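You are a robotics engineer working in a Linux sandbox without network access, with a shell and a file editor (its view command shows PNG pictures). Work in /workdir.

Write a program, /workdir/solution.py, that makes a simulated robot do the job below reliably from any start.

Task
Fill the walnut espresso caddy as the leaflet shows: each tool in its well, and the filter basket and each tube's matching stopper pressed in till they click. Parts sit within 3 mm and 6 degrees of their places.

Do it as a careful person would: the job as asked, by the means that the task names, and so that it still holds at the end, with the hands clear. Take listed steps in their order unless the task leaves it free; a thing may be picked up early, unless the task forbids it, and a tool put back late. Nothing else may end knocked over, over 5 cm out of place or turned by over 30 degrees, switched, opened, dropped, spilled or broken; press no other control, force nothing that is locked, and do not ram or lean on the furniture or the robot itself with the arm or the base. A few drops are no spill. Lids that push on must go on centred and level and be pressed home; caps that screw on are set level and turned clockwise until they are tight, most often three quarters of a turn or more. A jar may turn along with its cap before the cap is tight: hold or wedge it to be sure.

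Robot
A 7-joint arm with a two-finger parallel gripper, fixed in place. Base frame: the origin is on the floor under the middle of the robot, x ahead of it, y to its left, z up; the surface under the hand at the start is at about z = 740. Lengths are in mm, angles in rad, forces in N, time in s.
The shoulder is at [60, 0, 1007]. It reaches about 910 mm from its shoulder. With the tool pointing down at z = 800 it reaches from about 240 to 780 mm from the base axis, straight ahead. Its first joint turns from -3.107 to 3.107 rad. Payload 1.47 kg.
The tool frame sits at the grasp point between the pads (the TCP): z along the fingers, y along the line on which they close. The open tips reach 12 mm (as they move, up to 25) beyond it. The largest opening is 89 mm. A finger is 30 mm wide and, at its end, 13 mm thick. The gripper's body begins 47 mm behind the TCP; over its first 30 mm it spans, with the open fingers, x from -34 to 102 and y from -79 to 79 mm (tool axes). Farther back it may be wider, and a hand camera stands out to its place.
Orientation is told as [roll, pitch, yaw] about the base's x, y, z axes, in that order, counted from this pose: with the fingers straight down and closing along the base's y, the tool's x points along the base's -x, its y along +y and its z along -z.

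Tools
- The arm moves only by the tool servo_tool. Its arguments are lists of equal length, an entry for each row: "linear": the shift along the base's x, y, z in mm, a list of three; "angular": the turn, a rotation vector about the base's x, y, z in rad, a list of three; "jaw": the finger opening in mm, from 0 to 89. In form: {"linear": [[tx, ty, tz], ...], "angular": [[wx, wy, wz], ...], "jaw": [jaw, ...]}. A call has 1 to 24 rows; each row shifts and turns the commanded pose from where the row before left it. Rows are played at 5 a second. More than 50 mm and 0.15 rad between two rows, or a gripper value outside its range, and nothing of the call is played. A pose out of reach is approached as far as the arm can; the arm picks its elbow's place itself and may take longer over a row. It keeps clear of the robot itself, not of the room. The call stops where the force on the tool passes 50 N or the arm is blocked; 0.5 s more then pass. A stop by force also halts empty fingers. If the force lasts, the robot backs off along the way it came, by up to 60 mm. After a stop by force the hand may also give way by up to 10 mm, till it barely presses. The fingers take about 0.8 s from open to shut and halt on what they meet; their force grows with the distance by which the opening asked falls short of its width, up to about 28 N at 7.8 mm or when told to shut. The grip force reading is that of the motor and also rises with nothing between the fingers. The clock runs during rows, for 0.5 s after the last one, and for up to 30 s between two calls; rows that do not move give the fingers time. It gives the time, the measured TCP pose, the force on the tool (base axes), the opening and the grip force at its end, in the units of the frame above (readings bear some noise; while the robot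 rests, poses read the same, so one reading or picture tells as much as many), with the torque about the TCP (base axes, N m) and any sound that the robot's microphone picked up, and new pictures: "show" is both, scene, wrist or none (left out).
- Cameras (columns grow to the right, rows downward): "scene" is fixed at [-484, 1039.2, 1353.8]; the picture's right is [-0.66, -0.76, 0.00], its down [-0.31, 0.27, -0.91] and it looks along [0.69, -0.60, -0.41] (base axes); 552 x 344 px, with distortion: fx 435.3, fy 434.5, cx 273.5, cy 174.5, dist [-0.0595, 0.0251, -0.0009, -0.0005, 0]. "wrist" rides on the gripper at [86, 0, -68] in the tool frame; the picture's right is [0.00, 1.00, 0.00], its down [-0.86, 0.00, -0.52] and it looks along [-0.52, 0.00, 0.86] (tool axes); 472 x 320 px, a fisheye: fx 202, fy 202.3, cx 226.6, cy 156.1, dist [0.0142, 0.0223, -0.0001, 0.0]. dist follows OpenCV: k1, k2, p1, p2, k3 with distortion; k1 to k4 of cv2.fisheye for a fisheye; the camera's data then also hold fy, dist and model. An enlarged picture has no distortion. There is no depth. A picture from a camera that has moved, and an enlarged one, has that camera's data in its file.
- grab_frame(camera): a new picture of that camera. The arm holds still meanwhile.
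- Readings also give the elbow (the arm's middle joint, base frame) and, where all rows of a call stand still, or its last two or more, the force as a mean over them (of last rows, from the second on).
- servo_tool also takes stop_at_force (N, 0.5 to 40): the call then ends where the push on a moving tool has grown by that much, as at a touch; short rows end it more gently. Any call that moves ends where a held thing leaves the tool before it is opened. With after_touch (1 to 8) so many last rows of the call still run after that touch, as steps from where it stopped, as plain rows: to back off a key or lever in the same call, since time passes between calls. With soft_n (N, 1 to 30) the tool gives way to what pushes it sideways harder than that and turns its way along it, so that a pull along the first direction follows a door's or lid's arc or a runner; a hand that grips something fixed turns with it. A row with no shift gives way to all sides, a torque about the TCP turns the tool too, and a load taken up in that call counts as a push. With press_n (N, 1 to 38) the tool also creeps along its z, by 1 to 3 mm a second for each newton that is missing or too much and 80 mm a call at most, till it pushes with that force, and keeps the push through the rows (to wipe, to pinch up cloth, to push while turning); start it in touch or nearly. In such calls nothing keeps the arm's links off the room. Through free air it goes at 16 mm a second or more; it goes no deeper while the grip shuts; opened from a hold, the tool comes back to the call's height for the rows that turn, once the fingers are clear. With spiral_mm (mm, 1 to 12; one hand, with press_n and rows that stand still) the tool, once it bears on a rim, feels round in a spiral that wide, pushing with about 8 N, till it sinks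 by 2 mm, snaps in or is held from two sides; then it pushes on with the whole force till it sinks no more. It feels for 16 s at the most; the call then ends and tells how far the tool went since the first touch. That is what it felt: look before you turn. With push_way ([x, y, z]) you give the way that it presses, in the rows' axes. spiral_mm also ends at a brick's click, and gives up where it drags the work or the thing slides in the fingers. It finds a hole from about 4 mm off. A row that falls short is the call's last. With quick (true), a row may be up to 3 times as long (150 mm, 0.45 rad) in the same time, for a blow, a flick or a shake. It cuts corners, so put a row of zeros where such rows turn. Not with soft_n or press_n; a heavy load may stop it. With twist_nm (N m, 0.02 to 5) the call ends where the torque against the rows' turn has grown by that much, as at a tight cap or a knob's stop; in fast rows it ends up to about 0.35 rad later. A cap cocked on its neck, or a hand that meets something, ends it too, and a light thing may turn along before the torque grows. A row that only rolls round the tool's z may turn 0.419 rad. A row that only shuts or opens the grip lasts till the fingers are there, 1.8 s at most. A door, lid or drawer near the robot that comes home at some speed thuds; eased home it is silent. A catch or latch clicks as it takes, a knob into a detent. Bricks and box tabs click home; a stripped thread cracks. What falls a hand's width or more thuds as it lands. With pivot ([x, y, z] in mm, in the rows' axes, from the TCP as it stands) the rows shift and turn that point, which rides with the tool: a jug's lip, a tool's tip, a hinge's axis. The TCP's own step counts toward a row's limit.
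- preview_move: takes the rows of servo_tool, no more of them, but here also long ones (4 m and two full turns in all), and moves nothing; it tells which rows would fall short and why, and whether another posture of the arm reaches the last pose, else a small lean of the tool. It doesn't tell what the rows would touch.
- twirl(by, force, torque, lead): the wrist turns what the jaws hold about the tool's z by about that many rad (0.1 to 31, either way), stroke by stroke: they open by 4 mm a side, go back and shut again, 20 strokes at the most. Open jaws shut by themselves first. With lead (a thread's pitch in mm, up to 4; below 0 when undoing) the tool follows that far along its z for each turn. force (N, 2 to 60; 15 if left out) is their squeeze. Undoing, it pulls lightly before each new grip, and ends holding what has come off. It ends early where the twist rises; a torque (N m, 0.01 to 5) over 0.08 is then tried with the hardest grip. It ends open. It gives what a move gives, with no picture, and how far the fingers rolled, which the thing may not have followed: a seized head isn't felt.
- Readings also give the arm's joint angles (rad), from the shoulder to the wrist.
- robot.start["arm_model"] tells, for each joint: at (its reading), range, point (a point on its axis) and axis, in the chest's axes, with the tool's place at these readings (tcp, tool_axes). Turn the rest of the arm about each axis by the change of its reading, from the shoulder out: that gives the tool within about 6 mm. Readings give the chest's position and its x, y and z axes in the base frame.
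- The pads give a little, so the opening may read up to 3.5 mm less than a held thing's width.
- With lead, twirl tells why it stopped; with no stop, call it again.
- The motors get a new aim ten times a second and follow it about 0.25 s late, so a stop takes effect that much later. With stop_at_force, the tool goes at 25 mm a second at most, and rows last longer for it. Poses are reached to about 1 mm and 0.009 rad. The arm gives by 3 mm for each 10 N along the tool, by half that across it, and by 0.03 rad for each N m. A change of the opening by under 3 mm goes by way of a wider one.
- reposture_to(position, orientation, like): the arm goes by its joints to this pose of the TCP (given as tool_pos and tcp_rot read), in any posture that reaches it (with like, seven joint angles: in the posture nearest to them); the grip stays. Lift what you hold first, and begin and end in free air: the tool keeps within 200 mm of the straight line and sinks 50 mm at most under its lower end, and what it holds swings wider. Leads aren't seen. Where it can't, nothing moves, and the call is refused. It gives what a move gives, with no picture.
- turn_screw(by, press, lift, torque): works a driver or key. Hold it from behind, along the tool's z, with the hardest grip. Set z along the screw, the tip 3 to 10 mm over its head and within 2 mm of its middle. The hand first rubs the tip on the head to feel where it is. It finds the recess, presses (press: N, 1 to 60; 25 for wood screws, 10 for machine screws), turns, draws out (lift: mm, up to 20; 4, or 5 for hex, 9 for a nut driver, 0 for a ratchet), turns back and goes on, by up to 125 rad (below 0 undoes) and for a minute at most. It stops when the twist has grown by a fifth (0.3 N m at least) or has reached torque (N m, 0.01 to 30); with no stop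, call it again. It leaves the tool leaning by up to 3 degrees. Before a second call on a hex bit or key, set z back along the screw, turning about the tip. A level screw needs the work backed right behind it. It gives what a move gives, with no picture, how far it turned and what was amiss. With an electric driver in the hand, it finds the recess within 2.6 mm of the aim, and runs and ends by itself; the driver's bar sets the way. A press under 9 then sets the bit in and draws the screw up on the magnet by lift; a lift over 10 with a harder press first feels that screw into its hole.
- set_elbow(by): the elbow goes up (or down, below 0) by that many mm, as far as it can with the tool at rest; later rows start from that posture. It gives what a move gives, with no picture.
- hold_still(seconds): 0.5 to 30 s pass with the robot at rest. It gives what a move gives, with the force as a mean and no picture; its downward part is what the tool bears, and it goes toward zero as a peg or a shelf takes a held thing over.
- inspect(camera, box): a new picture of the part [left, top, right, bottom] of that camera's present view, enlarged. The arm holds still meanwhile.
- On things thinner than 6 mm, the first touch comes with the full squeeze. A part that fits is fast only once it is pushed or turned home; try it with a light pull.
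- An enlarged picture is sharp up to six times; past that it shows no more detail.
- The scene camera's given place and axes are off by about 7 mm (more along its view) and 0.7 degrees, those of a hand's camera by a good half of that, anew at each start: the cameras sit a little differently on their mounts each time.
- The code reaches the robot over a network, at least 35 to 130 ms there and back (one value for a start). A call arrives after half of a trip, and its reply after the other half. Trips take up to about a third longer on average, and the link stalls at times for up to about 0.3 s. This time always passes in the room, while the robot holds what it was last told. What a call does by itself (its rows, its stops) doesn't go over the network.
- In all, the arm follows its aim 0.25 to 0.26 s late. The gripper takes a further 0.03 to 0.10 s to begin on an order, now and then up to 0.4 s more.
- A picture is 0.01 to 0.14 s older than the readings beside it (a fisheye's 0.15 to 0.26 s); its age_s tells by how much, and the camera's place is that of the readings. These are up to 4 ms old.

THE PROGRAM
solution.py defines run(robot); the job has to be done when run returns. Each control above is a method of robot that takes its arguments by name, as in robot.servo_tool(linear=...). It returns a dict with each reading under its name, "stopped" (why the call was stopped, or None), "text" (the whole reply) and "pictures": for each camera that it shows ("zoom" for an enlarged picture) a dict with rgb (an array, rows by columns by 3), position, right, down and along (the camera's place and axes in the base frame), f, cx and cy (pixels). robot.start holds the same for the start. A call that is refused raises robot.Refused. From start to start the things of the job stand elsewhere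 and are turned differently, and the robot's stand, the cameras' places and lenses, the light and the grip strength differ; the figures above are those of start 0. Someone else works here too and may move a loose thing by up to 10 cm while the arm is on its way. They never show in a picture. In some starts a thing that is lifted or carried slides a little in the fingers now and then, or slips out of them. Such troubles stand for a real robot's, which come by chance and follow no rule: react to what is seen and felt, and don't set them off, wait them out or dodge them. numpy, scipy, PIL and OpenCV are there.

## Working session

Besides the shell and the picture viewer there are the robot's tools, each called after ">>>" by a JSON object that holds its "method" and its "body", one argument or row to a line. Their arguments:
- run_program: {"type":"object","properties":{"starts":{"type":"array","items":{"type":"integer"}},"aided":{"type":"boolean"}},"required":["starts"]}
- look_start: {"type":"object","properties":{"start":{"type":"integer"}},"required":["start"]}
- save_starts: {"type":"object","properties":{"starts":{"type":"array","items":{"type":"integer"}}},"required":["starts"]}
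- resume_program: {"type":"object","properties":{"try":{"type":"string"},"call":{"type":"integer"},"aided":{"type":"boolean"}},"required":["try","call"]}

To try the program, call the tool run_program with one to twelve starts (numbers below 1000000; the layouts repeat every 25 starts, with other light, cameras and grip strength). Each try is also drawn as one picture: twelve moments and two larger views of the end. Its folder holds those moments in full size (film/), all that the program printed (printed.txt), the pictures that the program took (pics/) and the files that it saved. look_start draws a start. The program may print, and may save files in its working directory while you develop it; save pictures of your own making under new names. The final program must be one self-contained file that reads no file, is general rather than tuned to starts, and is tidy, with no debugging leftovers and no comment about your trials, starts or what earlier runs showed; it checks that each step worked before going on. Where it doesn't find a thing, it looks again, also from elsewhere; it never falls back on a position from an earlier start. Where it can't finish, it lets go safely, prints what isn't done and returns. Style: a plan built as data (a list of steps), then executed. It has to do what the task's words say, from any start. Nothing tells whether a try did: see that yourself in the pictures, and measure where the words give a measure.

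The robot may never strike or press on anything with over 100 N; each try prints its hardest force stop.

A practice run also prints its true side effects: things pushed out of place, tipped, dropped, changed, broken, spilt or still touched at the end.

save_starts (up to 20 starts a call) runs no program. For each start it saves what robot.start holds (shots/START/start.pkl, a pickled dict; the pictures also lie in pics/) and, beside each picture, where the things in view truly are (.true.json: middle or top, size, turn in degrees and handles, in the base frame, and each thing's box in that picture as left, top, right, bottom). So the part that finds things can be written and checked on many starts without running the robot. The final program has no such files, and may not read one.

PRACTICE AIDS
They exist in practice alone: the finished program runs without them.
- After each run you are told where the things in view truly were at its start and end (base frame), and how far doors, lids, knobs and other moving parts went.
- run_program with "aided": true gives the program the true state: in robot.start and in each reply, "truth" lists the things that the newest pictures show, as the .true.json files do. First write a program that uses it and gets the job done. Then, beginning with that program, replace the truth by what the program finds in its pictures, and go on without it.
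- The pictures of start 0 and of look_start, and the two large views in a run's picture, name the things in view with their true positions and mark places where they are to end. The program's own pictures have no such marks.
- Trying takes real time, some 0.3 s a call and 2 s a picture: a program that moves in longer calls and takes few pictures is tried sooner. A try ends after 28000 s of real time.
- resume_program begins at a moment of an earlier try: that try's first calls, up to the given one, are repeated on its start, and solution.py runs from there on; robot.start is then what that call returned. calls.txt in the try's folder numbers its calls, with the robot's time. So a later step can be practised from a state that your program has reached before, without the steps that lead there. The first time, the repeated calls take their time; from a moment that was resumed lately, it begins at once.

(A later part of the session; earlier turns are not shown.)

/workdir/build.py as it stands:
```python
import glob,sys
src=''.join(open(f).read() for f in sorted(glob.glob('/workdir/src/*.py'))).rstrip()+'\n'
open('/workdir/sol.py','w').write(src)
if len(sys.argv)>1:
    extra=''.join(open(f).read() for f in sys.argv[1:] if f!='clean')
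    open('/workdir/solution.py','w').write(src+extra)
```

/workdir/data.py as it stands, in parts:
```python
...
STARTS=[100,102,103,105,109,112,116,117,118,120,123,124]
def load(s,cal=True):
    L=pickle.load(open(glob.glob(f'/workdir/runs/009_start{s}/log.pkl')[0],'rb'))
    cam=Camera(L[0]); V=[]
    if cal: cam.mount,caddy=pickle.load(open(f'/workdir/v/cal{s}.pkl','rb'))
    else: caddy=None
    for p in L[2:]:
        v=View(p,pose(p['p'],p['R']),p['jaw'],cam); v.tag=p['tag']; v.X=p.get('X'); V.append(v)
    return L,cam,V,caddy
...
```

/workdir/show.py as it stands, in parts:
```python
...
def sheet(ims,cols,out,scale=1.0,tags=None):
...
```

```bash
cd /workdir && cat src/a_base.py src/b_model.py src/c_view.py src/d_caddy.py
```

```text
"""Fill the walnut espresso caddy as its leaflet shows.

The hand camera is calibrated on the caddy, the parts are found by their colours and outlines, and each step of
PLAN is then carried out: look closely, grip, check the grip, carry, seat by feel, and check the result.
Lengths are in mm, angles in rad, forces in N. Poses are 4 x 4 matrices in the base frame.
"""
from dataclasses import dataclass, field

import cv2
import numpy as np
from scipy.spatial.transform import Rotation

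# ---------------------------------------------------------------------------------------------------- geometry

UP = np.array([0.0, 0.0, 1.0])


def unit(v):
    v = np.asarray(v, float)
    return v / (np.linalg.norm(v, axis=-1, keepdims=True) + 1e-12)


def pose(position=(0, 0, 0), turn=(0, 0, 0)):
    """A pose from a position and a rotation vector or matrix."""
    turn = np.asarray(turn, float)
    T = np.eye(4)
    T[:3, :3] = turn if turn.ndim == 2 else Rotation.from_rotvec(turn).as_matrix()
    T[:3, 3] = position
    return T


def inverse(T):
    return np.linalg.inv(T)


def apply(T, points):
    """The points, given in the frame T (or in each of a stack of frames), in the parent frame."""
    points = np.asarray(points, float)
    if T.ndim == 2:
        return points @ T[:3, :3].T + T[:3, 3]
    return points @ T[:, :3, :3].swapaxes(1, 2) + T[:, None, :3, 3]


def shifted(T, by):
    moved = T.copy()
    moved[..., :3, 3] += by
    return moved


def turned(T, by, about):
    """T turned by a rotation vector about a point."""
    return pose(about, by) @ shifted(T, -np.asarray(about, float))


def rotation_between(a, b):
    """The shortest rotation vector that takes the direction a to b."""
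    axis = np.cross(a, b)
    return unit(axis) * np.arctan2(np.linalg.norm(axis), np.dot(a, b))


def difference(A, B):
    """The shift and the rotation vector that lead from A to B."""
    return B[:3, 3] - A[:3, 3], Rotation.from_matrix(B[:3, :3] @ A[:3, :3].T).as_rotvec()


def angle(a, b):
    return float(np.arccos(np.clip(np.dot(unit(a), unit(b)), -1, 1)))


def ring(radius, height, count):
    t = (np.arange(count) + 0.5) * 2 * np.pi / count
    return np.c_[radius * np.cos(t), radius * np.sin(t), np.full(count, float(height))]


# ---------------------------------------------------------------------------------------------------- the hand

def mirrored(x, y, z):
    return [(x, y, z), (x, (-y[1], -y[0]), z)]


# Boxes (x range, y range, z range) in the tool frame: knuckles, body, plug, camera with its stalk, wrist.
HAND_BOXES = mirrored((-8, 8), (45, 81), (-92, -42)) + [
    ((-30, 30), (-48, 48), (-80, -47)), ((-38, 38), (-48, 48), (-150, -80)), ((-55, -30), (-18, 18), (-124, -80)),
    ((74, 104), (-16, 16), (-92, -58)), ((35, 80), (-8, 8), (-125, -80)), ((-48, 48), (-48, 48), (-290, -150))]


def fingertip(opening):
    """How far the finger tips reach beyond the TCP."""
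    return -30 + np.sqrt(55 ** 2 - (opening / 2 - 9) ** 2)


def finger_boxes(opening):
    half, tip = opening / 2, fingertip(opening)
    return (mirrored((-15.5, 15.5), (half, half + 7), (tip - 38, tip))
            + mirrored((-10, 10), (half + 7, half + 13), (tip - 38, tip - 4))
            + mirrored((-15.5, 15.5), (half + 1, half + 20), (tip - 52, tip - 36))
            + mirrored((-15.5, 15.5), (half + 1, half + 35), (tip - 70, tip - 48)))


def box_corners(box, margin=0.0):
    return np.array(np.meshgrid(*[(low - margin, high + margin) for low, high in box])).reshape(3, -1).T


# ---------------------------------------------------------------------------------------------------- the caddy

# The caddy's frame lies in the middle of its top face: x along it, y toward the row of tubes.
CADDY_HALF = (162, 76)
BOARD_TOP, TABLE_TOP = -30, -42
WELLS = {"red": (-135, 45, 13.1), "teal": (-95, 45, 13.1), "yellow": (-55, 45, 13.1), "brush": (-17, 40, 7.6),
         "cup": (29, 40, 27.2), "inner glass": (85, 40, 21.7), "outer glass": (134, 40, 21.7),
         "tamper": (-124, -35, 26.2), "leveller": (-56, -35, 29.2), "portafilter": (118, -35, 31.2)}
DOTS = {(-135, 20): (165, 60, 60), (-95, 20): (70, 135, 130), (-55, 20): (215, 170, 70)}
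DOT_RADIUS = 6
CADDY_HEIGHT = 782


def caddy_outline():
    """Points and tangents along the edges of the caddy's top face."""
    circles = list(WELLS.values()) + [(x, y, DOT_RADIUS) for x, y in DOTS]
    rims = [ring(r, 0, int(16 + r)) for _, _, r in circles]
    points = [rim + (x, y, 0) for rim, (x, y, _) in zip(rims, circles)]
    tangents = [unit(np.cross(UP, rim)) for rim in rims]
    for side in (-1, 1):
        for along, count in ((0, 40), (1, 20)):
            edge = np.zeros((count, 3))
            edge[:, along] = np.linspace(-1, 1, count) * (CADDY_HALF[along] - 15)
            edge[:, 1 - along] = side * CADDY_HALF[1 - along]
            points.append(edge)
            tangents.append(np.tile(np.eye(3)[along], (count, 1)))
    return np.vstack(points), np.vstack(tangents)


# ---------------------------------------------------------------------------------------------------- pictures

class View:
    """An enlarged, undistorted picture of the hand camera, and the tool's pose and opening when it was taken."""

    def __init__(self, picture, tool, opening, camera):
        self.rgb = picture["rgb"].astype(np.float32)
        self.focal = picture["f"]
        self.centre = np.array([picture["cx"], picture["cy"]]) - 0.5
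        self.size = np.array(self.rgb.shape[1::-1])
        self.tool, self.opening, self.camera = tool, opening, camera
        self.smooth = cv2.GaussianBlur(self.rgb, (0, 0), 0.9)
        self.free = self.free_of_hand()

    @property
    def pose(self):
        return self.tool @ self.camera.mount

    @property
    def eye(self):
        return self.pose[:3, 3]

    def project(self, points):
        T = self.pose
        local = (points - T[:3, 3]) @ T[:3, :3]
        return local[..., :2] / np.maximum(local[..., 2:], 1.0) * self.focal + self.centre

    def hull_mask(self, solids):
        """The pixels covered by convex solids, each given by its corner points."""
        mask = np.zeros(self.size[::-1], np.uint8)
        for corners in solids:
            hull = cv2.convexHull(np.clip(self.project(corners), -2e4, 2e4).astype(np.float32))
            cv2.fillConvexPoly(mask, np.round(hull).astype(np.int32), 1)
        return mask > 0

    def free_of_hand(self):
        boxes = finger_boxes(self.opening) + HAND_BOXES[:3]
        return ~self.hull_mask([apply(self.tool, box_corners(box, 1.2)) for box in boxes])

    def sample(self, image, points, outside=0):
        """The image's values where the points (rows by columns by 3) appear."""
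        at = self.project(points).astype(np.float32)
        return cv2.remap(image, at[..., 0], at[..., 1], cv2.INTER_LINEAR, borderValue=(outside,) * 4)

    def shows(self, points, margin=3):
        at = np.round(self.project(points)).astype(int)
        inside = ((at >= margin) & (at < self.size - margin)).all(-1)
        at = np.clip(at, 0, self.size - 1)
        return inside & self.free[at[..., 1], at[..., 0]]

    def edge_profiles(self, points, tangents, reach):
        """Looks across outline points for edges: the normals, the offsets tried and the edge strength at each."""
        rays = points - self.eye
        pixel = np.median(np.linalg.norm(rays, axis=1)) / self.focal
        step = max(0.5 * pixel, reach / 20)
        count = int(np.ceil(reach / step)) + 3
        offsets = np.arange(-count, count + 1) * step
        normals = unit(np.cross(rays, tangents))
        across = points[:, None] + normals[:, None] * offsets[:, None]
        colour = sum(self.sample(self.smooth, across + k * step * tangents[:, None]) for k in (-4, -2, 0, 2, 4)) / 5
        change = colour[:, 4:] - colour[:, :-4]
        mean = (colour[:, 4:] + colour[:, :-4]) / 2 + 12
        shade = (change * unit(mean)).sum(-1)
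        hue = np.maximum((change ** 2).sum(-1) - shade ** 2, 0)
        strength = np.sqrt(shade ** 2 + 9 * hue) / np.linalg.norm(mean, axis=-1)
        return normals, offsets[2:-2], strength * self.shows(across[:, 2:-2], 6), pixel


def edge_peaks(offsets, strength, count=4):
    """The offsets and weights of the strongest edges in each profile."""
    left, middle, right = strength[:, :-2], strength[:, 1:-1], strength[:, 2:]
    peaks = np.where((middle > left) & (middle >= right) & (left > 0) & (right > 0), middle, 0)
    exact = offsets[1:-1] + (offsets[1] - offsets[0]) * (right - left) / (2 * np.maximum(2 * middle - left - right, 1e-9))
    best = np.argsort(-peaks, axis=1)[:, :count]
    peaks = np.take_along_axis(peaks, best, 1)
    weight = peaks ** 2 / (peaks ** 2 + 0.06 ** 2) * np.sqrt(peaks / (peaks[:, :1] + 1e-9))
    return np.where(peaks > 0, np.take_along_axis(exact, best, 1), 0), weight


def solve_edges(jacobian, offsets, weights, scale, blur, stiffness):
    """The step that brings most outline points onto an edge, and the share of each point that it explains."""
    step = np.zeros(jacobian.shape[1])
    for spread in blur * np.array([2, 2, 1.5, 1.5, 1, 1, 1, 1]):
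        sigma = np.maximum(spread, 0.6 * scale)[:, None]
        match = weights * np.exp(-0.5 * ((offsets - (jacobian @ step)[:, None]) / sigma) ** 2)
        share = match / (match.sum(1, keepdims=True) + 0.25) / sigma ** 2
        normal = jacobian.T @ (jacobian * share.sum(1)[:, None]) + np.diag(stiffness)
        step = np.linalg.solve(normal, jacobian.T @ (share * offsets).sum(1))
    return step, match.max(1)


class Camera:
    """The hand camera: its lens, and its mount, which is refined by calibration."""

    def __init__(self, picture):
        self.lens = picture
        lean = np.arctan2(0.52, 0.854)
        axes = [[0, 1, 0], [-np.cos(lean), 0, -np.sin(lean)], [-np.sin(lean), 0, np.cos(lean)]]
        self.mount = pose((86, 0, -68), np.transpose(axes))
        self.white = np.ones(3, np.float32)

    def box(self, tool, target, radius):
        """The box of the fisheye picture that holds a ball about the target."""
        local = apply(inverse(tool @ self.mount), target)
        off_axis = np.arctan2(np.hypot(*local[:2]), local[2])
        bent = off_axis * (1 + sum(k * off_axis ** (2 * i + 2) for i, k in enumerate(self.lens["dist"][:4])))
        middle = unit(local[:2]) * bent * self.lens["f"] + (self.lens["cx"], self.lens["cy"])
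        half = max(np.arctan2(radius, np.linalg.norm(local)) * self.lens["f"], 36)
        size = np.array(self.lens["rgb"].shape[1::-1])
        middle = np.clip(middle, 20, size - 20)
        return [int(v) for v in np.r_[np.maximum(middle - half, 0), np.minimum(middle + half, size)]]


# ---------------------------------------------------------------------------------------------------- finding the caddy

def plane_grid(frame, half_x, half_y, pitch):
    x, y = np.meshgrid(np.arange(-half_x, half_x + 1, pitch), np.arange(-half_y, half_y + 1, pitch))
    return apply(frame, np.stack([x, y, 0 * x], -1))


def spot_caddy(view):
    """The caddy's rough pose in a wide view, by matching a drawing of its top face, and the match's quality."""
    pitch, half = 4, np.add(CADDY_HALF, 12)
    drawing = np.full((2 * half[1] + pitch, 2 * half[0] + pitch, 3), (175, 145, 100), np.float32)
    middle = half + pitch // 2
    cv2.rectangle(drawing, tuple(middle - CADDY_HALF), tuple(middle + CADDY_HALF), (90, 62, 54), -1)
    for x, y, r in WELLS.values():
        cv2.circle(drawing, tuple(middle + (x, y)), round(r), (105, 70, 45) if r > 20 else (20, 20, 20), -1)
    for place, colour in DOTS.items():
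        cv2.circle(drawing, tuple(middle + place), DOT_RADIUS, colour, -1)
    drawing = np.log(cv2.resize(drawing, None, fx=1 / pitch, fy=1 / pitch, interpolation=cv2.INTER_AREA) + 20)
    picture = np.log(view.smooth + 20)
    neutral = float(np.median(picture))
    picture[~view.free] = neutral
    best = (-1.0, None)
    for yaw in np.arange(0, 2 * np.pi, np.radians(3)):
        grid = plane_grid(pose((*view.eye[:2], CADDY_HEIGHT), UP * yaw), 640, 640, pitch)
        match = cv2.matchTemplate(view.sample(picture, grid, neutral), drawing, cv2.TM_CCOEFF_NORMED)
        _, quality, _, (column, row) = cv2.minMaxLoc(match)
        if quality > best[0]:
            best = (quality, pose(grid[row + half[1] // pitch, column + half[0] // pitch], UP * yaw))
    return best[1], best[0]


def fit_caddy(views, caddy, reaches, calibrate=False, hidden=None):
    """Fits the caddy's edges, and with calibrate also the camera's mount. Gives the pose and the edges' support."""
    outline, directions = caddy_outline()
    camera, support = views[0].camera, 0.0
    for reach in reaches:
        rows = []
        for view in views:
            points, tangents = apply(caddy, outline), directions @ caddy[:3, :3].T
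            keep = view.shows(points, 8)
            if hidden:
                keep &= ~hidden(view.eye, points)
            if keep.sum() < 20:
                continue
            points = points[keep]
            normals, offsets, strength, pixel = view.edge_profiles(points, tangents[keep], reach)
            axes = view.pose[:3, :3]
            jacobian = np.c_[normals, np.cross(points - caddy[:3, 3], normals)[:, 2],
                             -normals @ axes, -np.cross(points - view.eye, normals) @ axes]
            rows.append((jacobian, *edge_peaks(offsets, strength), np.full(len(points), pixel)))
        if not rows:
            return caddy, 0.0
        free = 1.0 if calibrate else 1e12
        stiffness = np.r_[0.01, 0.01, free, 100, [0.1 * free] * 3, [1e4 * free] * 3]
        step, explained = solve_edges(*map(np.concatenate, zip(*rows)), reach / 5, stiffness)
        caddy = shifted(turned(caddy, UP * step[3], caddy[:3, 3]), step[:3])
        camera.mount = camera.mount @ pose(step[4:7], step[7:])
        support = float(explained.mean())
    return caddy, support
```

```bash
cd /workdir && cat xlib.py e2.py e3.py e4r.py data.py t1.py show.py
```

```text
import numpy as np, cv2, pickle, time
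from scipy.spatial.transform import Rotation as Rot
R0=np.diag([-1.,1,-1])
def rv(v): return Rot.from_rotvec(v).as_matrix()
def Rz(a): return rv([0,0,a])
class Arm:
    def __init__(s,robot):
        s.r=robot; s.take(robot.start); s.jaw=89.; s.log=[]
        w=robot.start['pictures']['wrist']; s.w={k:v for k,v in w.items() if k!='rgb'}
        s.mR=s.R.T@np.array([w['right'],w['down'],w['along']]).T; s.mp=s.R.T@(w['position']-s.p)
    def take(s,r):
        s.last=r; s.p=np.array(r['tool_pos'],float); s.R=Rot.from_euler('xyz',r['tcp_rot']).as_matrix()@R0
        return r
    def go(s,p,R=None,jaw=None,step=40,astep=0.13,**k):
        R=s.R if R is None else R
        if jaw is not None: s.jaw=jaw
        d=np.array(p,float)-s.p; w=Rot.from_matrix(R@s.R.T).as_rotvec()
        n=int(max(1,np.ceil(np.linalg.norm(d)/step),np.ceil(np.linalg.norm(w)/astep)))
        m=n
        while m>0:
            c=min(m,24); m-=c
            r=s.take(s.r.servo_tool(linear=[list(d/n)]*c,angular=[list(w/n)]*c,jaw=[s.jaw]*c,**k))
            if r['stopped']: print('STOP',r['stopped']); break
        return r
    def fish(s,X):
        c=(np.atleast_2d(X)-(s.p+s.R@s.mp))@(s.R@s.mR)
        rr=np.hypot(c[:,0],c[:,1])+1e-9; t=np.arctan2(rr,c[:,2]); k=s.w['dist']
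        td=t*(1+k[0]*t**2+k[1]*t**4+k[2]*t**6+k[3]*t**8)
        return np.c_[s.w['cx']+s.w['f']*td*c[:,0]/rr,s.w['cy']+s.w['fy']*td*c[:,1]/rr]
    def keep(s,tag,r,cam):
        p=dict(r['pictures'][cam]); p.update(tag=tag,p=s.p.copy(),R=s.R.copy(),truth=r.get('truth'),q=s.last.get('joint angles'),jaw=s.last['grip_width'])
        s.log.append(p); return p
    def zoom(s,tag,X,half):
        u=s.fish(X)[0]; h=half/np.linalg.norm(np.array(X)-(s.p+s.R@s.mp))*202
        b=[max(0,u[0]-h),max(0,u[1]-h),min(472,u[0]+h),min(320,u[1]+h)]
        return s.keep(tag,s.r.inspect(camera='wrist',box=[int(round(x)) for x in b]),'zoom')
    def szoom(s,tag,X,half):
        c=s.r.start['pictures']['scene']; d=np.array(X)-c['position']; x,y,z=d@c['right'],d@c['down'],d@c['along']
        u=np.array([x,y])/z; u=u*(1+c['dist'][0]*(u@u))*c['f']+[c['cx'],c['cy']]; h=half/z*c['f']
        b=[max(0,u[0]-1.5*h),max(0,u[1]-h),min(552,u[0]+1.5*h),min(344,u[1]+h)]
        return s.keep(tag,s.r.inspect(camera='scene',box=[int(round(x)) for x in b]),'zoom')
    def save(s,n='log.pkl'): pickle.dump(s.log,open(n,'wb'))
S=np.array([60.,0,1007])
def frame(p,R):
    az=np.arctan2(p[1],p[0]-60); Q=Rz(-az)@R@R0; z=Q[:,2]
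    ax=np.cross([0,0,1],z); t=ax/(np.linalg.norm(ax)+1e-12)*np.arctan2(np.linalg.norm(ax),z[2])
    M=rv(-t)@Q; psi=np.arctan2(M[1,0],M[0,0])%(2*np.pi)
    return np.r_[az,np.hypot(p[0]-60,p[1]),p[2],t[:2],psi]
def unframe(f):
    return np.array([60+f[1]*np.cos(f[0]),f[1]*np.sin(f[0]),f[2]]),Rz(f[0])@rv([f[3],f[4],0])@Rz(f[5])@R0
def swing(a,p,R,jaw=None):
    if jaw is not None: a.jaw=jaw
    f0,f1=frame(a.p,a.R),frame(p,R)
    q7=a.last['joint angles'][6]; f0[5]+=2*np.pi*np.round((np.pi-q7-f0[5])/(2*np.pi))
    n=1
    while 1:
        P=[unframe(f0+(f1-f0)*k/n) for k in range(n+1)]
        lin=[P[k+1][0]-P[k][0] for k in range(n)]; ang=[Rot.from_matrix(P[k+1][1]@P[k][1].T).as_rotvec() for k in range(n)]
        if max(map(np.linalg.norm,lin))<45 and max(map(np.linalg.norm,ang))<0.14: break
        n+=1
    for i in range(0,n,24):
        r=a.take(a.r.servo_tool(linear=[list(x) for x in lin[i:i+24]],angular=[list(x) for x in ang[i:i+24]],jaw=[a.jaw]*len(lin[i:i+24])))
        if r['stopped']: print('STOP',r['stopped']); break
    print('err',np.round(a.p-p,1),Rot.from_matrix(a.R@R.T).as_rotvec().round(3),'psi %.2f'%f1[5],r['joint angles'],r['elbow'],'wd %.0f'%wdist(p,R))
    return r
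def wdist(p,R):
    z=R[:,2]; d=p-247*z-S; h=d@z; return np.hypot(h,np.linalg.norm(d-h*z)-76)
def viewpose(cam,X,psi):
    d=(X-cam)/np.linalg.norm(X-cam); e=np.array([-np.sin(.33),0,np.cos(.33)])
    best=None
    for roll in np.arange(0,6.28,0.05):
        x=np.cross(d,[0,1,0.]); x/=np.linalg.norm(x); B=np.c_[x,np.cross(d,x),d]@Rz(roll)@rv([0,.33,0])
        p=cam-B@[86,0,-68]; c=abs(frame(p,B)[5]-psi)
        if best is None or c<best[0]: best=(c,p,B)
    return best[1:]
class Kin:
    def __init__(s,m):
        s.at=np.array(m['at']); s.pt=np.array(m['point'])+[0,0,1007]; s.ax=np.array(m['axis']); s.ax/=np.linalg.norm(s.ax,axis=1)[:,None]
        s.tcp=np.array(m['tcp'])+[0,0,1007]; s.R=np.array(m['tool_axes']).T; s.rng=np.array(m['range'])
    def fk(s,q):
        R=np.eye(3); t=np.zeros(3); P=[];A=[]
        E=Rot.from_rotvec(s.ax*(q-s.at)[:,None]).as_matrix()
        for i in range(7):
            P.append(R@s.pt[i]+t); A.append(R@s.ax[i]); t=t+R@(s.pt[i]-E[i]@s.pt[i]); R=R@E[i]
        return R@s.tcp+t,R@s.R,np.array(P),np.array(A)
    def ik(s,p,R):
        f=frame(p,R); q=np.array([f[0],0.2,0,1.7,0,1.3,np.pi-f[5]])
        for i in range(60):
            x,Q,P,A=s.fk(q); e=np.r_[(p-x)/300,Rot.from_matrix(R@Q.T).as_rotvec()]
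            J=np.r_[np.cross(A,x-P).T/300,A.T]
            J=np.r_[J,[[0,0,0.05,0,0,0,0]]]; e7=np.r_[e,-0.05*q[2]*(i<40)]
            d=np.linalg.solve(J.T@J+1e-4*np.eye(7),J.T@e7); q=q+d*min(1,0.4/abs(d).max())
        return q,np.linalg.norm(e)
def euler(R): return list(Rot.from_matrix(R@R0).as_euler('xyz'))
def run(robot):
    a=Arm(robot); K=Kin(robot.start['arm_model'])
    b=[t for t in robot.start['truth'] if 'brush' in t['name']][0]
    Rc=Rz(np.radians(b['yaw'])); C=np.array(b['centre'])-Rc@[55,167,0]; C[2]=0
    W=lambda x,y,z: C+Rc@[x,y,z]
    rng=np.random.default_rng(int(abs(robot.start['pictures']['scene']['position'][0])))
    a.keep('start',robot.start,'wrist'); a.keep('scene',robot.start,'scene')
    def goto(p,R):
        q,e=K.ik(p,R)
        try: a.take(robot.reposture_to(position=list(p),orientation=euler(R),like=list(q)))
        except robot.Refused as ex: print('refused',ex,p.round(),q.round(2),wdist(p,R)); return False
        a.take(robot.hold_still(seconds=0.5)); return True
    for cam,psi in [((-110,-40,1060),1.6),((110,-40,1060),4.6),((100,60,1060),2.2),((-130,120,1060),4.2)]:
        p,R=viewpose(W(*cam),W(0,0,781),psi)
        if goto(p,R): a.zoom('cal',W(0,0,781),160)
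    T={}
    for x,y in [(-350,170),(-350,0),(-180,0),(-180,170),(-10,170),(-10,0),(150,0),(150,170),(290,170),(290,0)]:
        X=W(x,40+y*0.55,752); cam=W(x,y,1090)
        for k in range(20):
            p,R=viewpose(cam,X,np.pi)
            if wdist(p,R)<635: break
            cam[:2]-=15*(cam[:2]-S[:2])/np.linalg.norm(cam[:2]-S[:2])
        if goto(p,R):
            v=a.zoom('survey',X,195)
            for t in v['truth']: T[(t['name'],tuple(t['centre']))]=t
    a.save()
    for t in T.values():
        if 'caddy' in t['name'] or 'tilt' not in t: continue
        if t['tilt']<5 and 'porta' not in t['name'] and rng.random()>0.25: continue
        X=np.array(t['centre']); az=np.arctan2(X[1],X[0]-60)
        for psi in (np.pi-1.1,np.pi+1.1):
            for tilt in np.arange(0,0.9,0.05):
                R=Rz(az)@rv([0,-tilt,0])@Rz(psi)@R0; p=X-R[:,2]*140
                if wdist(p,R)<635: break
            if goto(p,R): v=a.zoom(t['name'],X,max(t['size'])*0.5+25); v['X']=X
    a.save()
import subprocess,sys; subprocess.run([sys.executable,'/workdir/build.py'])
import pickle,glob,time,os
from sol import *
from show import sheet
np.set_printoptions(suppress=True,linewidth=170,precision=2)
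TR=pickle.load(open('/workdir/TR.pkl','rb'))
STARTS=[100,102,103,105,109,112,116,117,118,120,123,124]
def load(s,cal=True):
    L=pickle.load(open(glob.glob(f'/workdir/runs/009_start{s}/log.pkl')[0],'rb'))
    cam=Camera(L[0]); V=[]
    if cal: cam.mount,caddy=pickle.load(open(f'/workdir/v/cal{s}.pkl','rb'))
    else: caddy=None
    for p in L[2:]:
        v=View(p,pose(p['p'],p['R']),p['jaw'],cam); v.tag=p['tag']; v.X=p.get('X'); V.append(v)
    return L,cam,V,caddy
def pinhole(p,cam,tool,f=130,n=472):
    u,v=np.meshgrid(np.arange(n),np.arange(n)); x=(u-n/2+.5)/f; y=(v-n*0.5+.5)/f; r=np.hypot(x,y)+1e-9; t=np.arctan(r); k=p['dist']
    td=t*(1+k[0]*t**2+k[1]*t**4+k[2]*t**6)
    im=cv2.remap(p['rgb'],(p['cx']+p['f']*td*x/r).astype('f4'),(p['cy']+p['fy']*td*y/r).astype('f4'),cv2.INTER_LINEAR,borderMode=cv2.BORDER_REPLICATE)
    return View(dict(rgb=im,f=f,cx=n/2,cy=n/2),tool,89,cam)
from data import *
for s in range(25):
    d=pickle.load(open(f'shots/{s}/start.pkl','rb')); p=d['pictures']['wrist']; cam=Camera(p)
    v=pinhole(p,cam,pose(d['tool_pos'],np.diag([-1.,1,-1]))); t=time.time()
    C,q=spot_caddy(v); print(s,(C[:2,3]-TR[s]['C'][:2]).round(),round(np.degrees(np.arctan2(C[1,0],C[0,0])-TR[s]['yaw'])),round(q,2),end=' | ')
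print(time.time()-t)
for s in STARTS:
    L,cam,V,_=load(s,False); m0=cam.mount.copy(); t=time.time()
    C=pose((*(TR[s%25]['C'][:2]+[3,-3]),782),UP*(TR[s%25]['yaw']+0.02))
    C,sup=fit_caddy([v for v in V if v.tag in('cal','survey')],C,[12,8,5,3,2,1.5,1.5],True)
    m=cam.mount.copy()
    D=[np.r_[fit_caddy([v],C,[1.5,1.5])[0][:2,3]-C[:2,3]] for v in V if v.tag=='cal']
    print(s,C[:3,3]-TR[s%25]['C'],round(1000*(np.arctan2(C[1,0],C[0,0])-TR[s%25]['yaw']),1),round(sup,2),difference(m0,m)[0],difference(m0,m)[1]*1000,np.abs(D).max().round(2),round(time.time()-t,1))
    pickle.dump((m,C),open(f'v/cal{s}.pkl','wb'))
import sys,pickle,cv2,numpy as np
def sheet(ims,cols,out,scale=1.0,tags=None):
    H=max(i.shape[0] for i in ims); W=max(i.shape[1] for i in ims); T=[]
    for k,i in enumerate(ims):
        c=np.zeros((H,W,3),np.uint8); c[:i.shape[0],:i.shape[1]]=i[:,:,::-1]
        if scale!=1: c=cv2.resize(c,None,fx=scale,fy=scale,interpolation=cv2.INTER_CUBIC if scale>1 else cv2.INTER_AREA)
        if tags: cv2.putText(c,str(tags[k]),(3,14),0,0.45,(0,255,255),1)
        T.append(c)
    while len(T)%cols: T.append(T[0]*0)
    cv2.imwrite(out,np.vstack([np.hstack(T[i:i+cols]) for i in range(0,len(T),cols)]))
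if __name__=='__main__':
    L=pickle.load(open(sys.argv[1],'rb')); idx=eval(sys.argv[2])
    sheet([L[i]['rgb'] for i in idx],int(sys.argv[3]),sys.argv[4],float(sys.argv[5]) if len(sys.argv)>5 else 1,[f"{i} {L[i]['tag']} f{L[i]['f']:.0f}" for i in idx])
```

```bash
cd /workdir && python3 -c "
from data import *
for s in STARTS:
    L,cam,V,C=load(s)
    print(s,[(i,v.tag[:14]) for i,v in enumerate(V) if v.tag not in('cal','survey')][::2])
L,cam,V,C=load(109)
sheet([v.rgb.astype('u1') for v in V if v.tag=='survey'],4,'v/a.png',1.0)
print(L[5]['truth'][:3])
"; sed -n 1,20p tr.txt
```

```text
100 [(14, 'yellow bean tu'), (16, 'red bean tube'), (18, 'teal bean tube'), (20, 'coffee tamper'), (22, 'copper coffee '), (24, 'portafilter')]
102 [(14, 'black dosing c'), (16, 'shot glass'), (18, 'coffee tamper'), (20, 'portafilter'), (22, 'yellow tube st'), (24, 'filter basket')]
103 [(14, 'yellow bean tu'), (16, 'basket brush'), (18, 'black dosing c'), (20, 'shot glass'), (22, 'shot glass'), (24, 'portafilter'), (26, 'red tube stopp')]
105 [(14, 'yellow bean tu'), (16, 'black dosing c'), (18, 'copper coffee '), (20, 'portafilter'), (22, 'yellow tube st'), (24, 'teal tube stop'), (26, 'filter basket')]
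109 [(14, 'red bean tube'), (16, 'teal bean tube'), (18, 'black dosing c'), (20, 'shot glass'), (22, 'shot glass'), (24, 'portafilter')]
112 [(14, 'teal bean tube'), (16, 'shot glass'), (18, 'copper coffee '), (20, 'portafilter'), (22, 'yellow tube st'), (24, 'teal tube stop'), (26, 'filter basket')]
116 [(14, 'teal bean tube'), (16, 'shot glass'), (18, 'shot glass'), (20, 'coffee tamper'), (22, 'portafilter'), (24, 'teal tube stop'), (26, 'filter basket')]
117 [(14, 'shot glass'), (16, 'coffee tamper'), (18, 'portafilter'), (20, 'red tube stopp'), (22, 'teal tube stop')]
118 [(14, 'red bean tube'), (16, 'teal bean tube'), (18, 'basket brush'), (20, 'shot glass'), (22, 'shot glass'), (24, 'portafilter')]
120 [(14, 'yellow bean tu'), (16, 'teal bean tube'), (18, 'black dosing c'), (20, 'shot glass'), (22, 'coffee tamper'), (24, 'copper coffee '), (26, 'portafilter'), (28, 'filter basket')]
123 [(14, 'yellow bean tu'), (16, 'black dosing c'), (18, 'shot glass'), (20, 'shot glass'), (22, 'coffee tamper'), (24, 'portafilter'), (26, 'filter basket')]
124 [(14, 'teal bean tube'), (16, 'black dosing c'), (18, 'copper coffee '), (20, 'portafilter'), (22, 'yellow tube st'), (24, 'red tube stopp')]
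[{'name': 'yellow bean tube', 'centre': [313.0, 122.0, 782.0], 'size': [25.0, 25.0, 85.0], 'yaw': -49.0, 'tilt': 0, 'foot_top_z': [740.0, 825.0]}, {'name': 'red bean tube', 'centre': [575.0, 387.0, 774.0], 'size': [25.0, 25.0, 85.0], 'yaw': -144.0, 'tilt': 54, 'foot_top_z': [738.0, 810.0]}, {'name': 'teal bean tube', 'centre': [379.0, 450.0, 794.0], 'size': [25.0, 25.0, 85.0], 'yaw': -118.0, 'tilt': 0, 'foot_top_z': [752.0, 837.0]}]
--- 0 16
   basket brush           [554, 278, 806] [14, 14, 108] -45 0 r=566 
   black dosing cup       [226, 339, 781] [53, 53, 58] 5 0 r=377 
   coffee tamper          [75, 457, 782] [51, 51, 74] 102 16 r=457 
   copper coffee leveller [357, 434, 769] [57, 57, 34] -33 0 r=525 
   espresso caddy board   [440, 243, 756] [760, 320, 32] -45 0 r=451 
   filter basket          [554, 2, 765] [59, 59, 26] -45 0 r=494 
   portafilter            [712, 72, 766] [168, 70, 34] -179 6 r=655 
   red bean tube          [595, 197, 794] [25, 25, 85] -5 0 r=570 
   red tube stopper       [249, 610, 750] [27, 27, 21] -23 0 r=638 
   shot glass             [266, 531, 780] [42, 42, 56] 178 0 r=569 
   shot glass             [554, -88, 780] [42, 42, 56] 137 0 r=501 
   teal bean tube         [660, 347, 752] [25, 25, 85] 134 90 r=693 
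   teal tube stopper      [460, 428, 762] [27, 27, 21] 50 0 r=585 
   walnut espresso caddy  [397, 199, 774] [324, 152, 44] -45 0 r=391 
   yellow bean tube       [172, 447, 794] [25, 25, 85] -52 0 r=460 
   yellow tube stopper    [160, 553, 750] [27, 27, 21] 159 0 r=561 
--- 1 16
   basket brush           [660, 243, 806] [14, 14, 108] -45 0 r=647 
   black dosing cup       [307, 481, 781] [53, 53, 58] -104 0 r=540 
```

View /workdir/v/a.png

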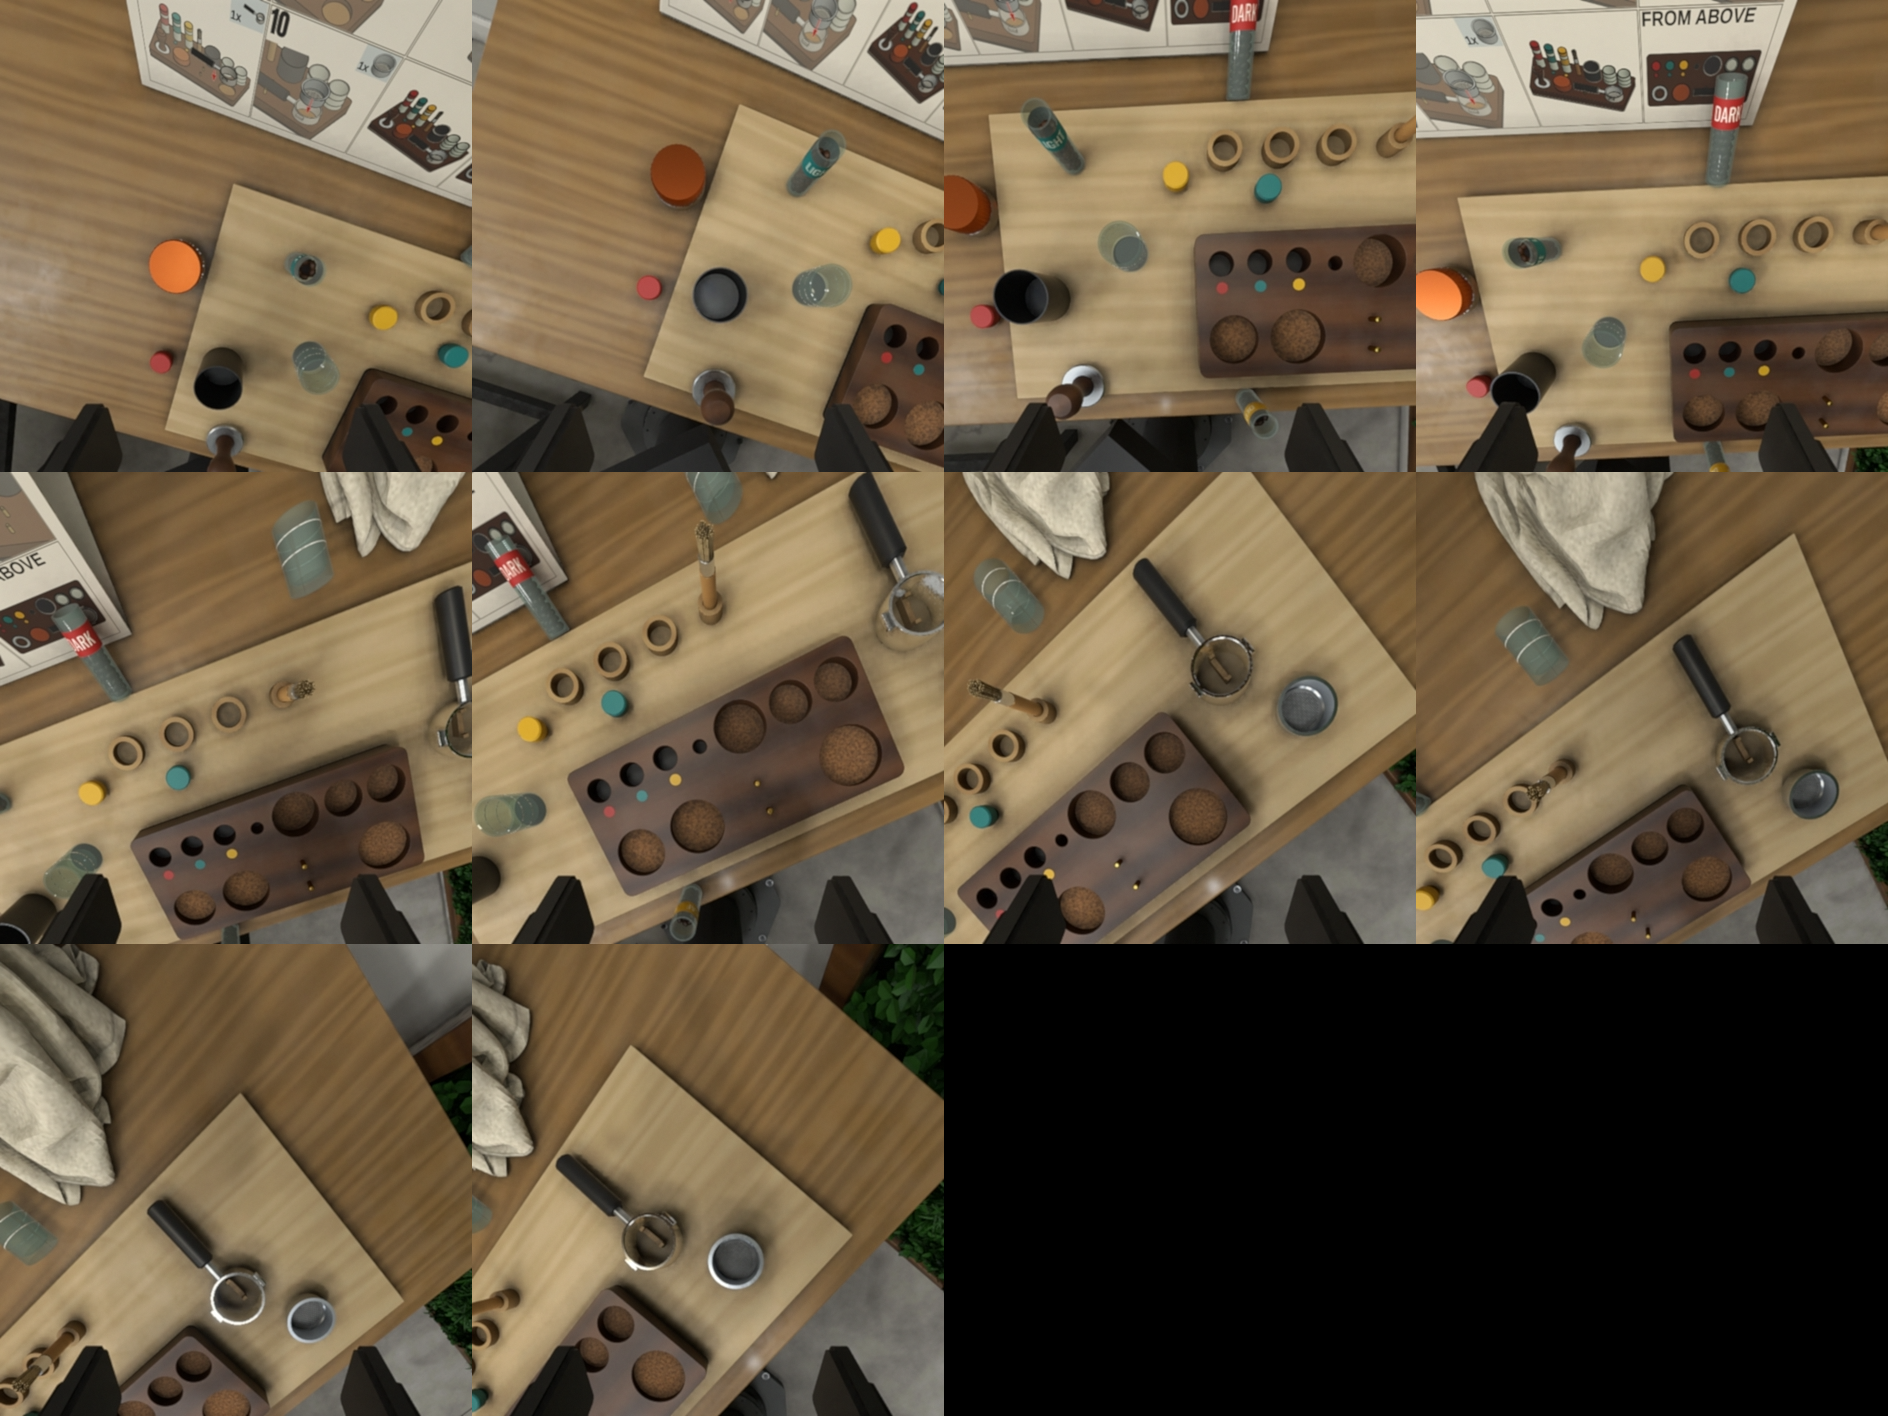

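```bash
cd /workdir && python3 -c "
import pickle,numpy as np
TR=pickle.load(open('TR.pkl','rb'))
for s in range(25):
    T=TR[s]; out=[]; n=0
    for t in T['things']:
        if 'tilt' not in t or 'caddy' in t['name'] or 'leaflet' in t['name']: continue
        n+=1
        r=np.hypot(t['centre'][0]-60,t['centre'][1])
        if t['tilt']>3 and not('porta' in t['name'] and t['tilt']<8 and r<700) or r>700 or r<260:
            out.append('%s(%d,%d,z%d) t%d r%d'%(''.join(w[:3] for w in t['name'].split()[-3:]),t['q'][0],t['q'][1],t['centre'][2],t['tilt'],r))
    print(s,n,T['C'][:2].round(),round(np.degrees(T['yaw'])),' '.join(out))
"
```

```text
0 14 [397. 199.] -45 teabeatub(81,290,z752) t90 r693 coftam(-410,-45,z782) t16 r457
1 14 [503. 164.] -45 shogla(53,253,z768) t0 r727 por(282,150,z766) t6 r752
2 14 [538. 199.] -45 teabeatub(-21,237,z782) t0 r737 bladoscup(-404,195,z775) t17 r705 coftam(-448,-39,z760) t99 r505 por(284,133,z766) t6 r779 filbas(236,-107,z762) t25 r570
3 14 [503. 164.] -45 yelbeatub(-252,278,z752) t90 r709 bladoscup(-398,90,z776) t20 r557 shogla(-406,201,z773) t18 r664 shogla(87,280,z761) t90 r764 por(329,140,z766) t6 r775 redtubsto(-247,-127,z753) t90 r306
4 14 [467. 128.] -45 redbeatub(-212,280,z752) t90 r659 shogla(298,164,z780) t0 r735
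5 14 [ 371. -290.] -90 bladoscup(-319,-114,z776) t22 r198 copcoflev(-207,-109,z766) t21 r217 yeltubsto(-197,233,z753) t71 r551 teatubsto(-391,4,z752) t9 r330
6 14 [397. 270.] -45 yelbeatub(112,256,z782) t0 r703 bladoscup(-409,68,z774) t15 r615
7 14 [432. 164.] -45 redtubsto(-390,222,z752) t9 r648
8 14 [397. 199.] -45 shogla(-403,0,z773) t20 r486
9 14 [467. 128.] -45 redbeatub(-106,259,z774) t54 r644 shogla(109,278,z761) t90 r724
10 14 [503. 234.] -45 shogla(-376,189,z780) t0 r706 shogla(81,251,z768) t0 r765 copcoflev(-395,-67,z765) t19 r480 por(292,135,z766) t6 r756
11 14 [467. 270.] -45 bladoscup(-408,167,z769) t0 r717 shogla(174,214,z780) t0 r744 coftam(-247,213,z789) t0 r708 por(335,83,z766) t6 r708
12 14 [432. 305.] -45 shogla(-126,277,z761) t90 r759 copcoflev(-397,101,z764) t17 r677 por(304,135,z766) t6 r707 yeltubsto(35,233,z752) t9 r716 teatubsto(-402,225,z750) t0 r788
13 14 [ 371. -240.] -90 bladoscup(-233,-86,z781) t0 r224 shogla(290,180,z780) t0 r723
14 14 [ 371. -140.] -90 teabeatub(42,279,z753) t90 r617
15 14 [503.  93.] -45 shogla(270,193,z780) t0 r771 coftam(-408,218,z782) t16 r618 copcoflev(-409,-44,z763) t13 r371 por(360,14,z766) t6 r724
16 14 [538. 128.] -45 yelbeatub(45,246,z782) t0 r736 teabeatub(-71,262,z765) t71 r712 shogla(-404,-11,z773) t20 r445 coftam(-447,-96,z761) t99 r387 por(353,117,z766) t6 r811 filbas(294,-107,z762) t24 r629
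17 14 [432. 164.] -45 shogla(-406,-24,z773) t16 r439 coftam(-341,285,z760) t99 r691
18 14 [467. 199.] -45 teabeatub(222,180,z794) t0 r712 shogla(-187,-119,z774) t22 r311 shogla(-150,270,z765) t79 r699
19 14 [467. 270.] -45 redbeatub(35,269,z752) t90 r759 teabeatub(259,139,z794) t0 r713 shogla(140,204,z780) t0 r723 copcoflev(-406,-47,z763) t14 r531 redtubsto(-348,198,z762) t0 r721
20 14 [397. 270.] -45 yelbeatub(-314,272,z752) t90 r750 bladoscup(-402,70,z775) t18 r612 coftam(-112,262,z760) t99 r694 copcoflev(-401,-26,z764) t15 r536 por(280,-102,z763) t12 r463
21 14 [397. 270.] -45 shogla(-179,285,z761) t90 r726
22 14 [467. 128.] -45 bladoscup(-402,184,z775) t18 r599 coftam(-452,-64,z760) t99 r404 por(325,125,z766) t6 r726 teatubsto(-277,-108,z752) t9 r281
23 14 [503. 164.] -45 bladoscup(-175,236,z777) t26 r665 shogla(-335,-120,z774) t22 r338 shogla(330,152,z780) t0 r784
24 14 [432. 305.] -45 teabeatub(-125,217,z794) t0 r700 bladoscup(-408,23,z774) t15 r618 shogla(228,167,z780) t0 r702 copcoflev(-405,205,z763) t14 r772 yeltubsto(-63,-125,z753) t90 r353 redtubsto(-328,244,z753) t66 r775
```

```bash
cd /workdir && python3 -c "
from data import *
ims=[];tags=[]
for s,idx in [(100,[14,16,20,22,24,25]),(102,[14,16,18,22,24,25]),(103,[16,17,20,26])]:
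    L,cam,V,C=load(s)
    for i in idx: ims.append(V[i].rgb.astype('u1')); tags.append(f'{s} {i} {V[i].tag}')
sheet(ims,4,'v/a.png',1.0,tags)
"
```

```text
(no output)
```

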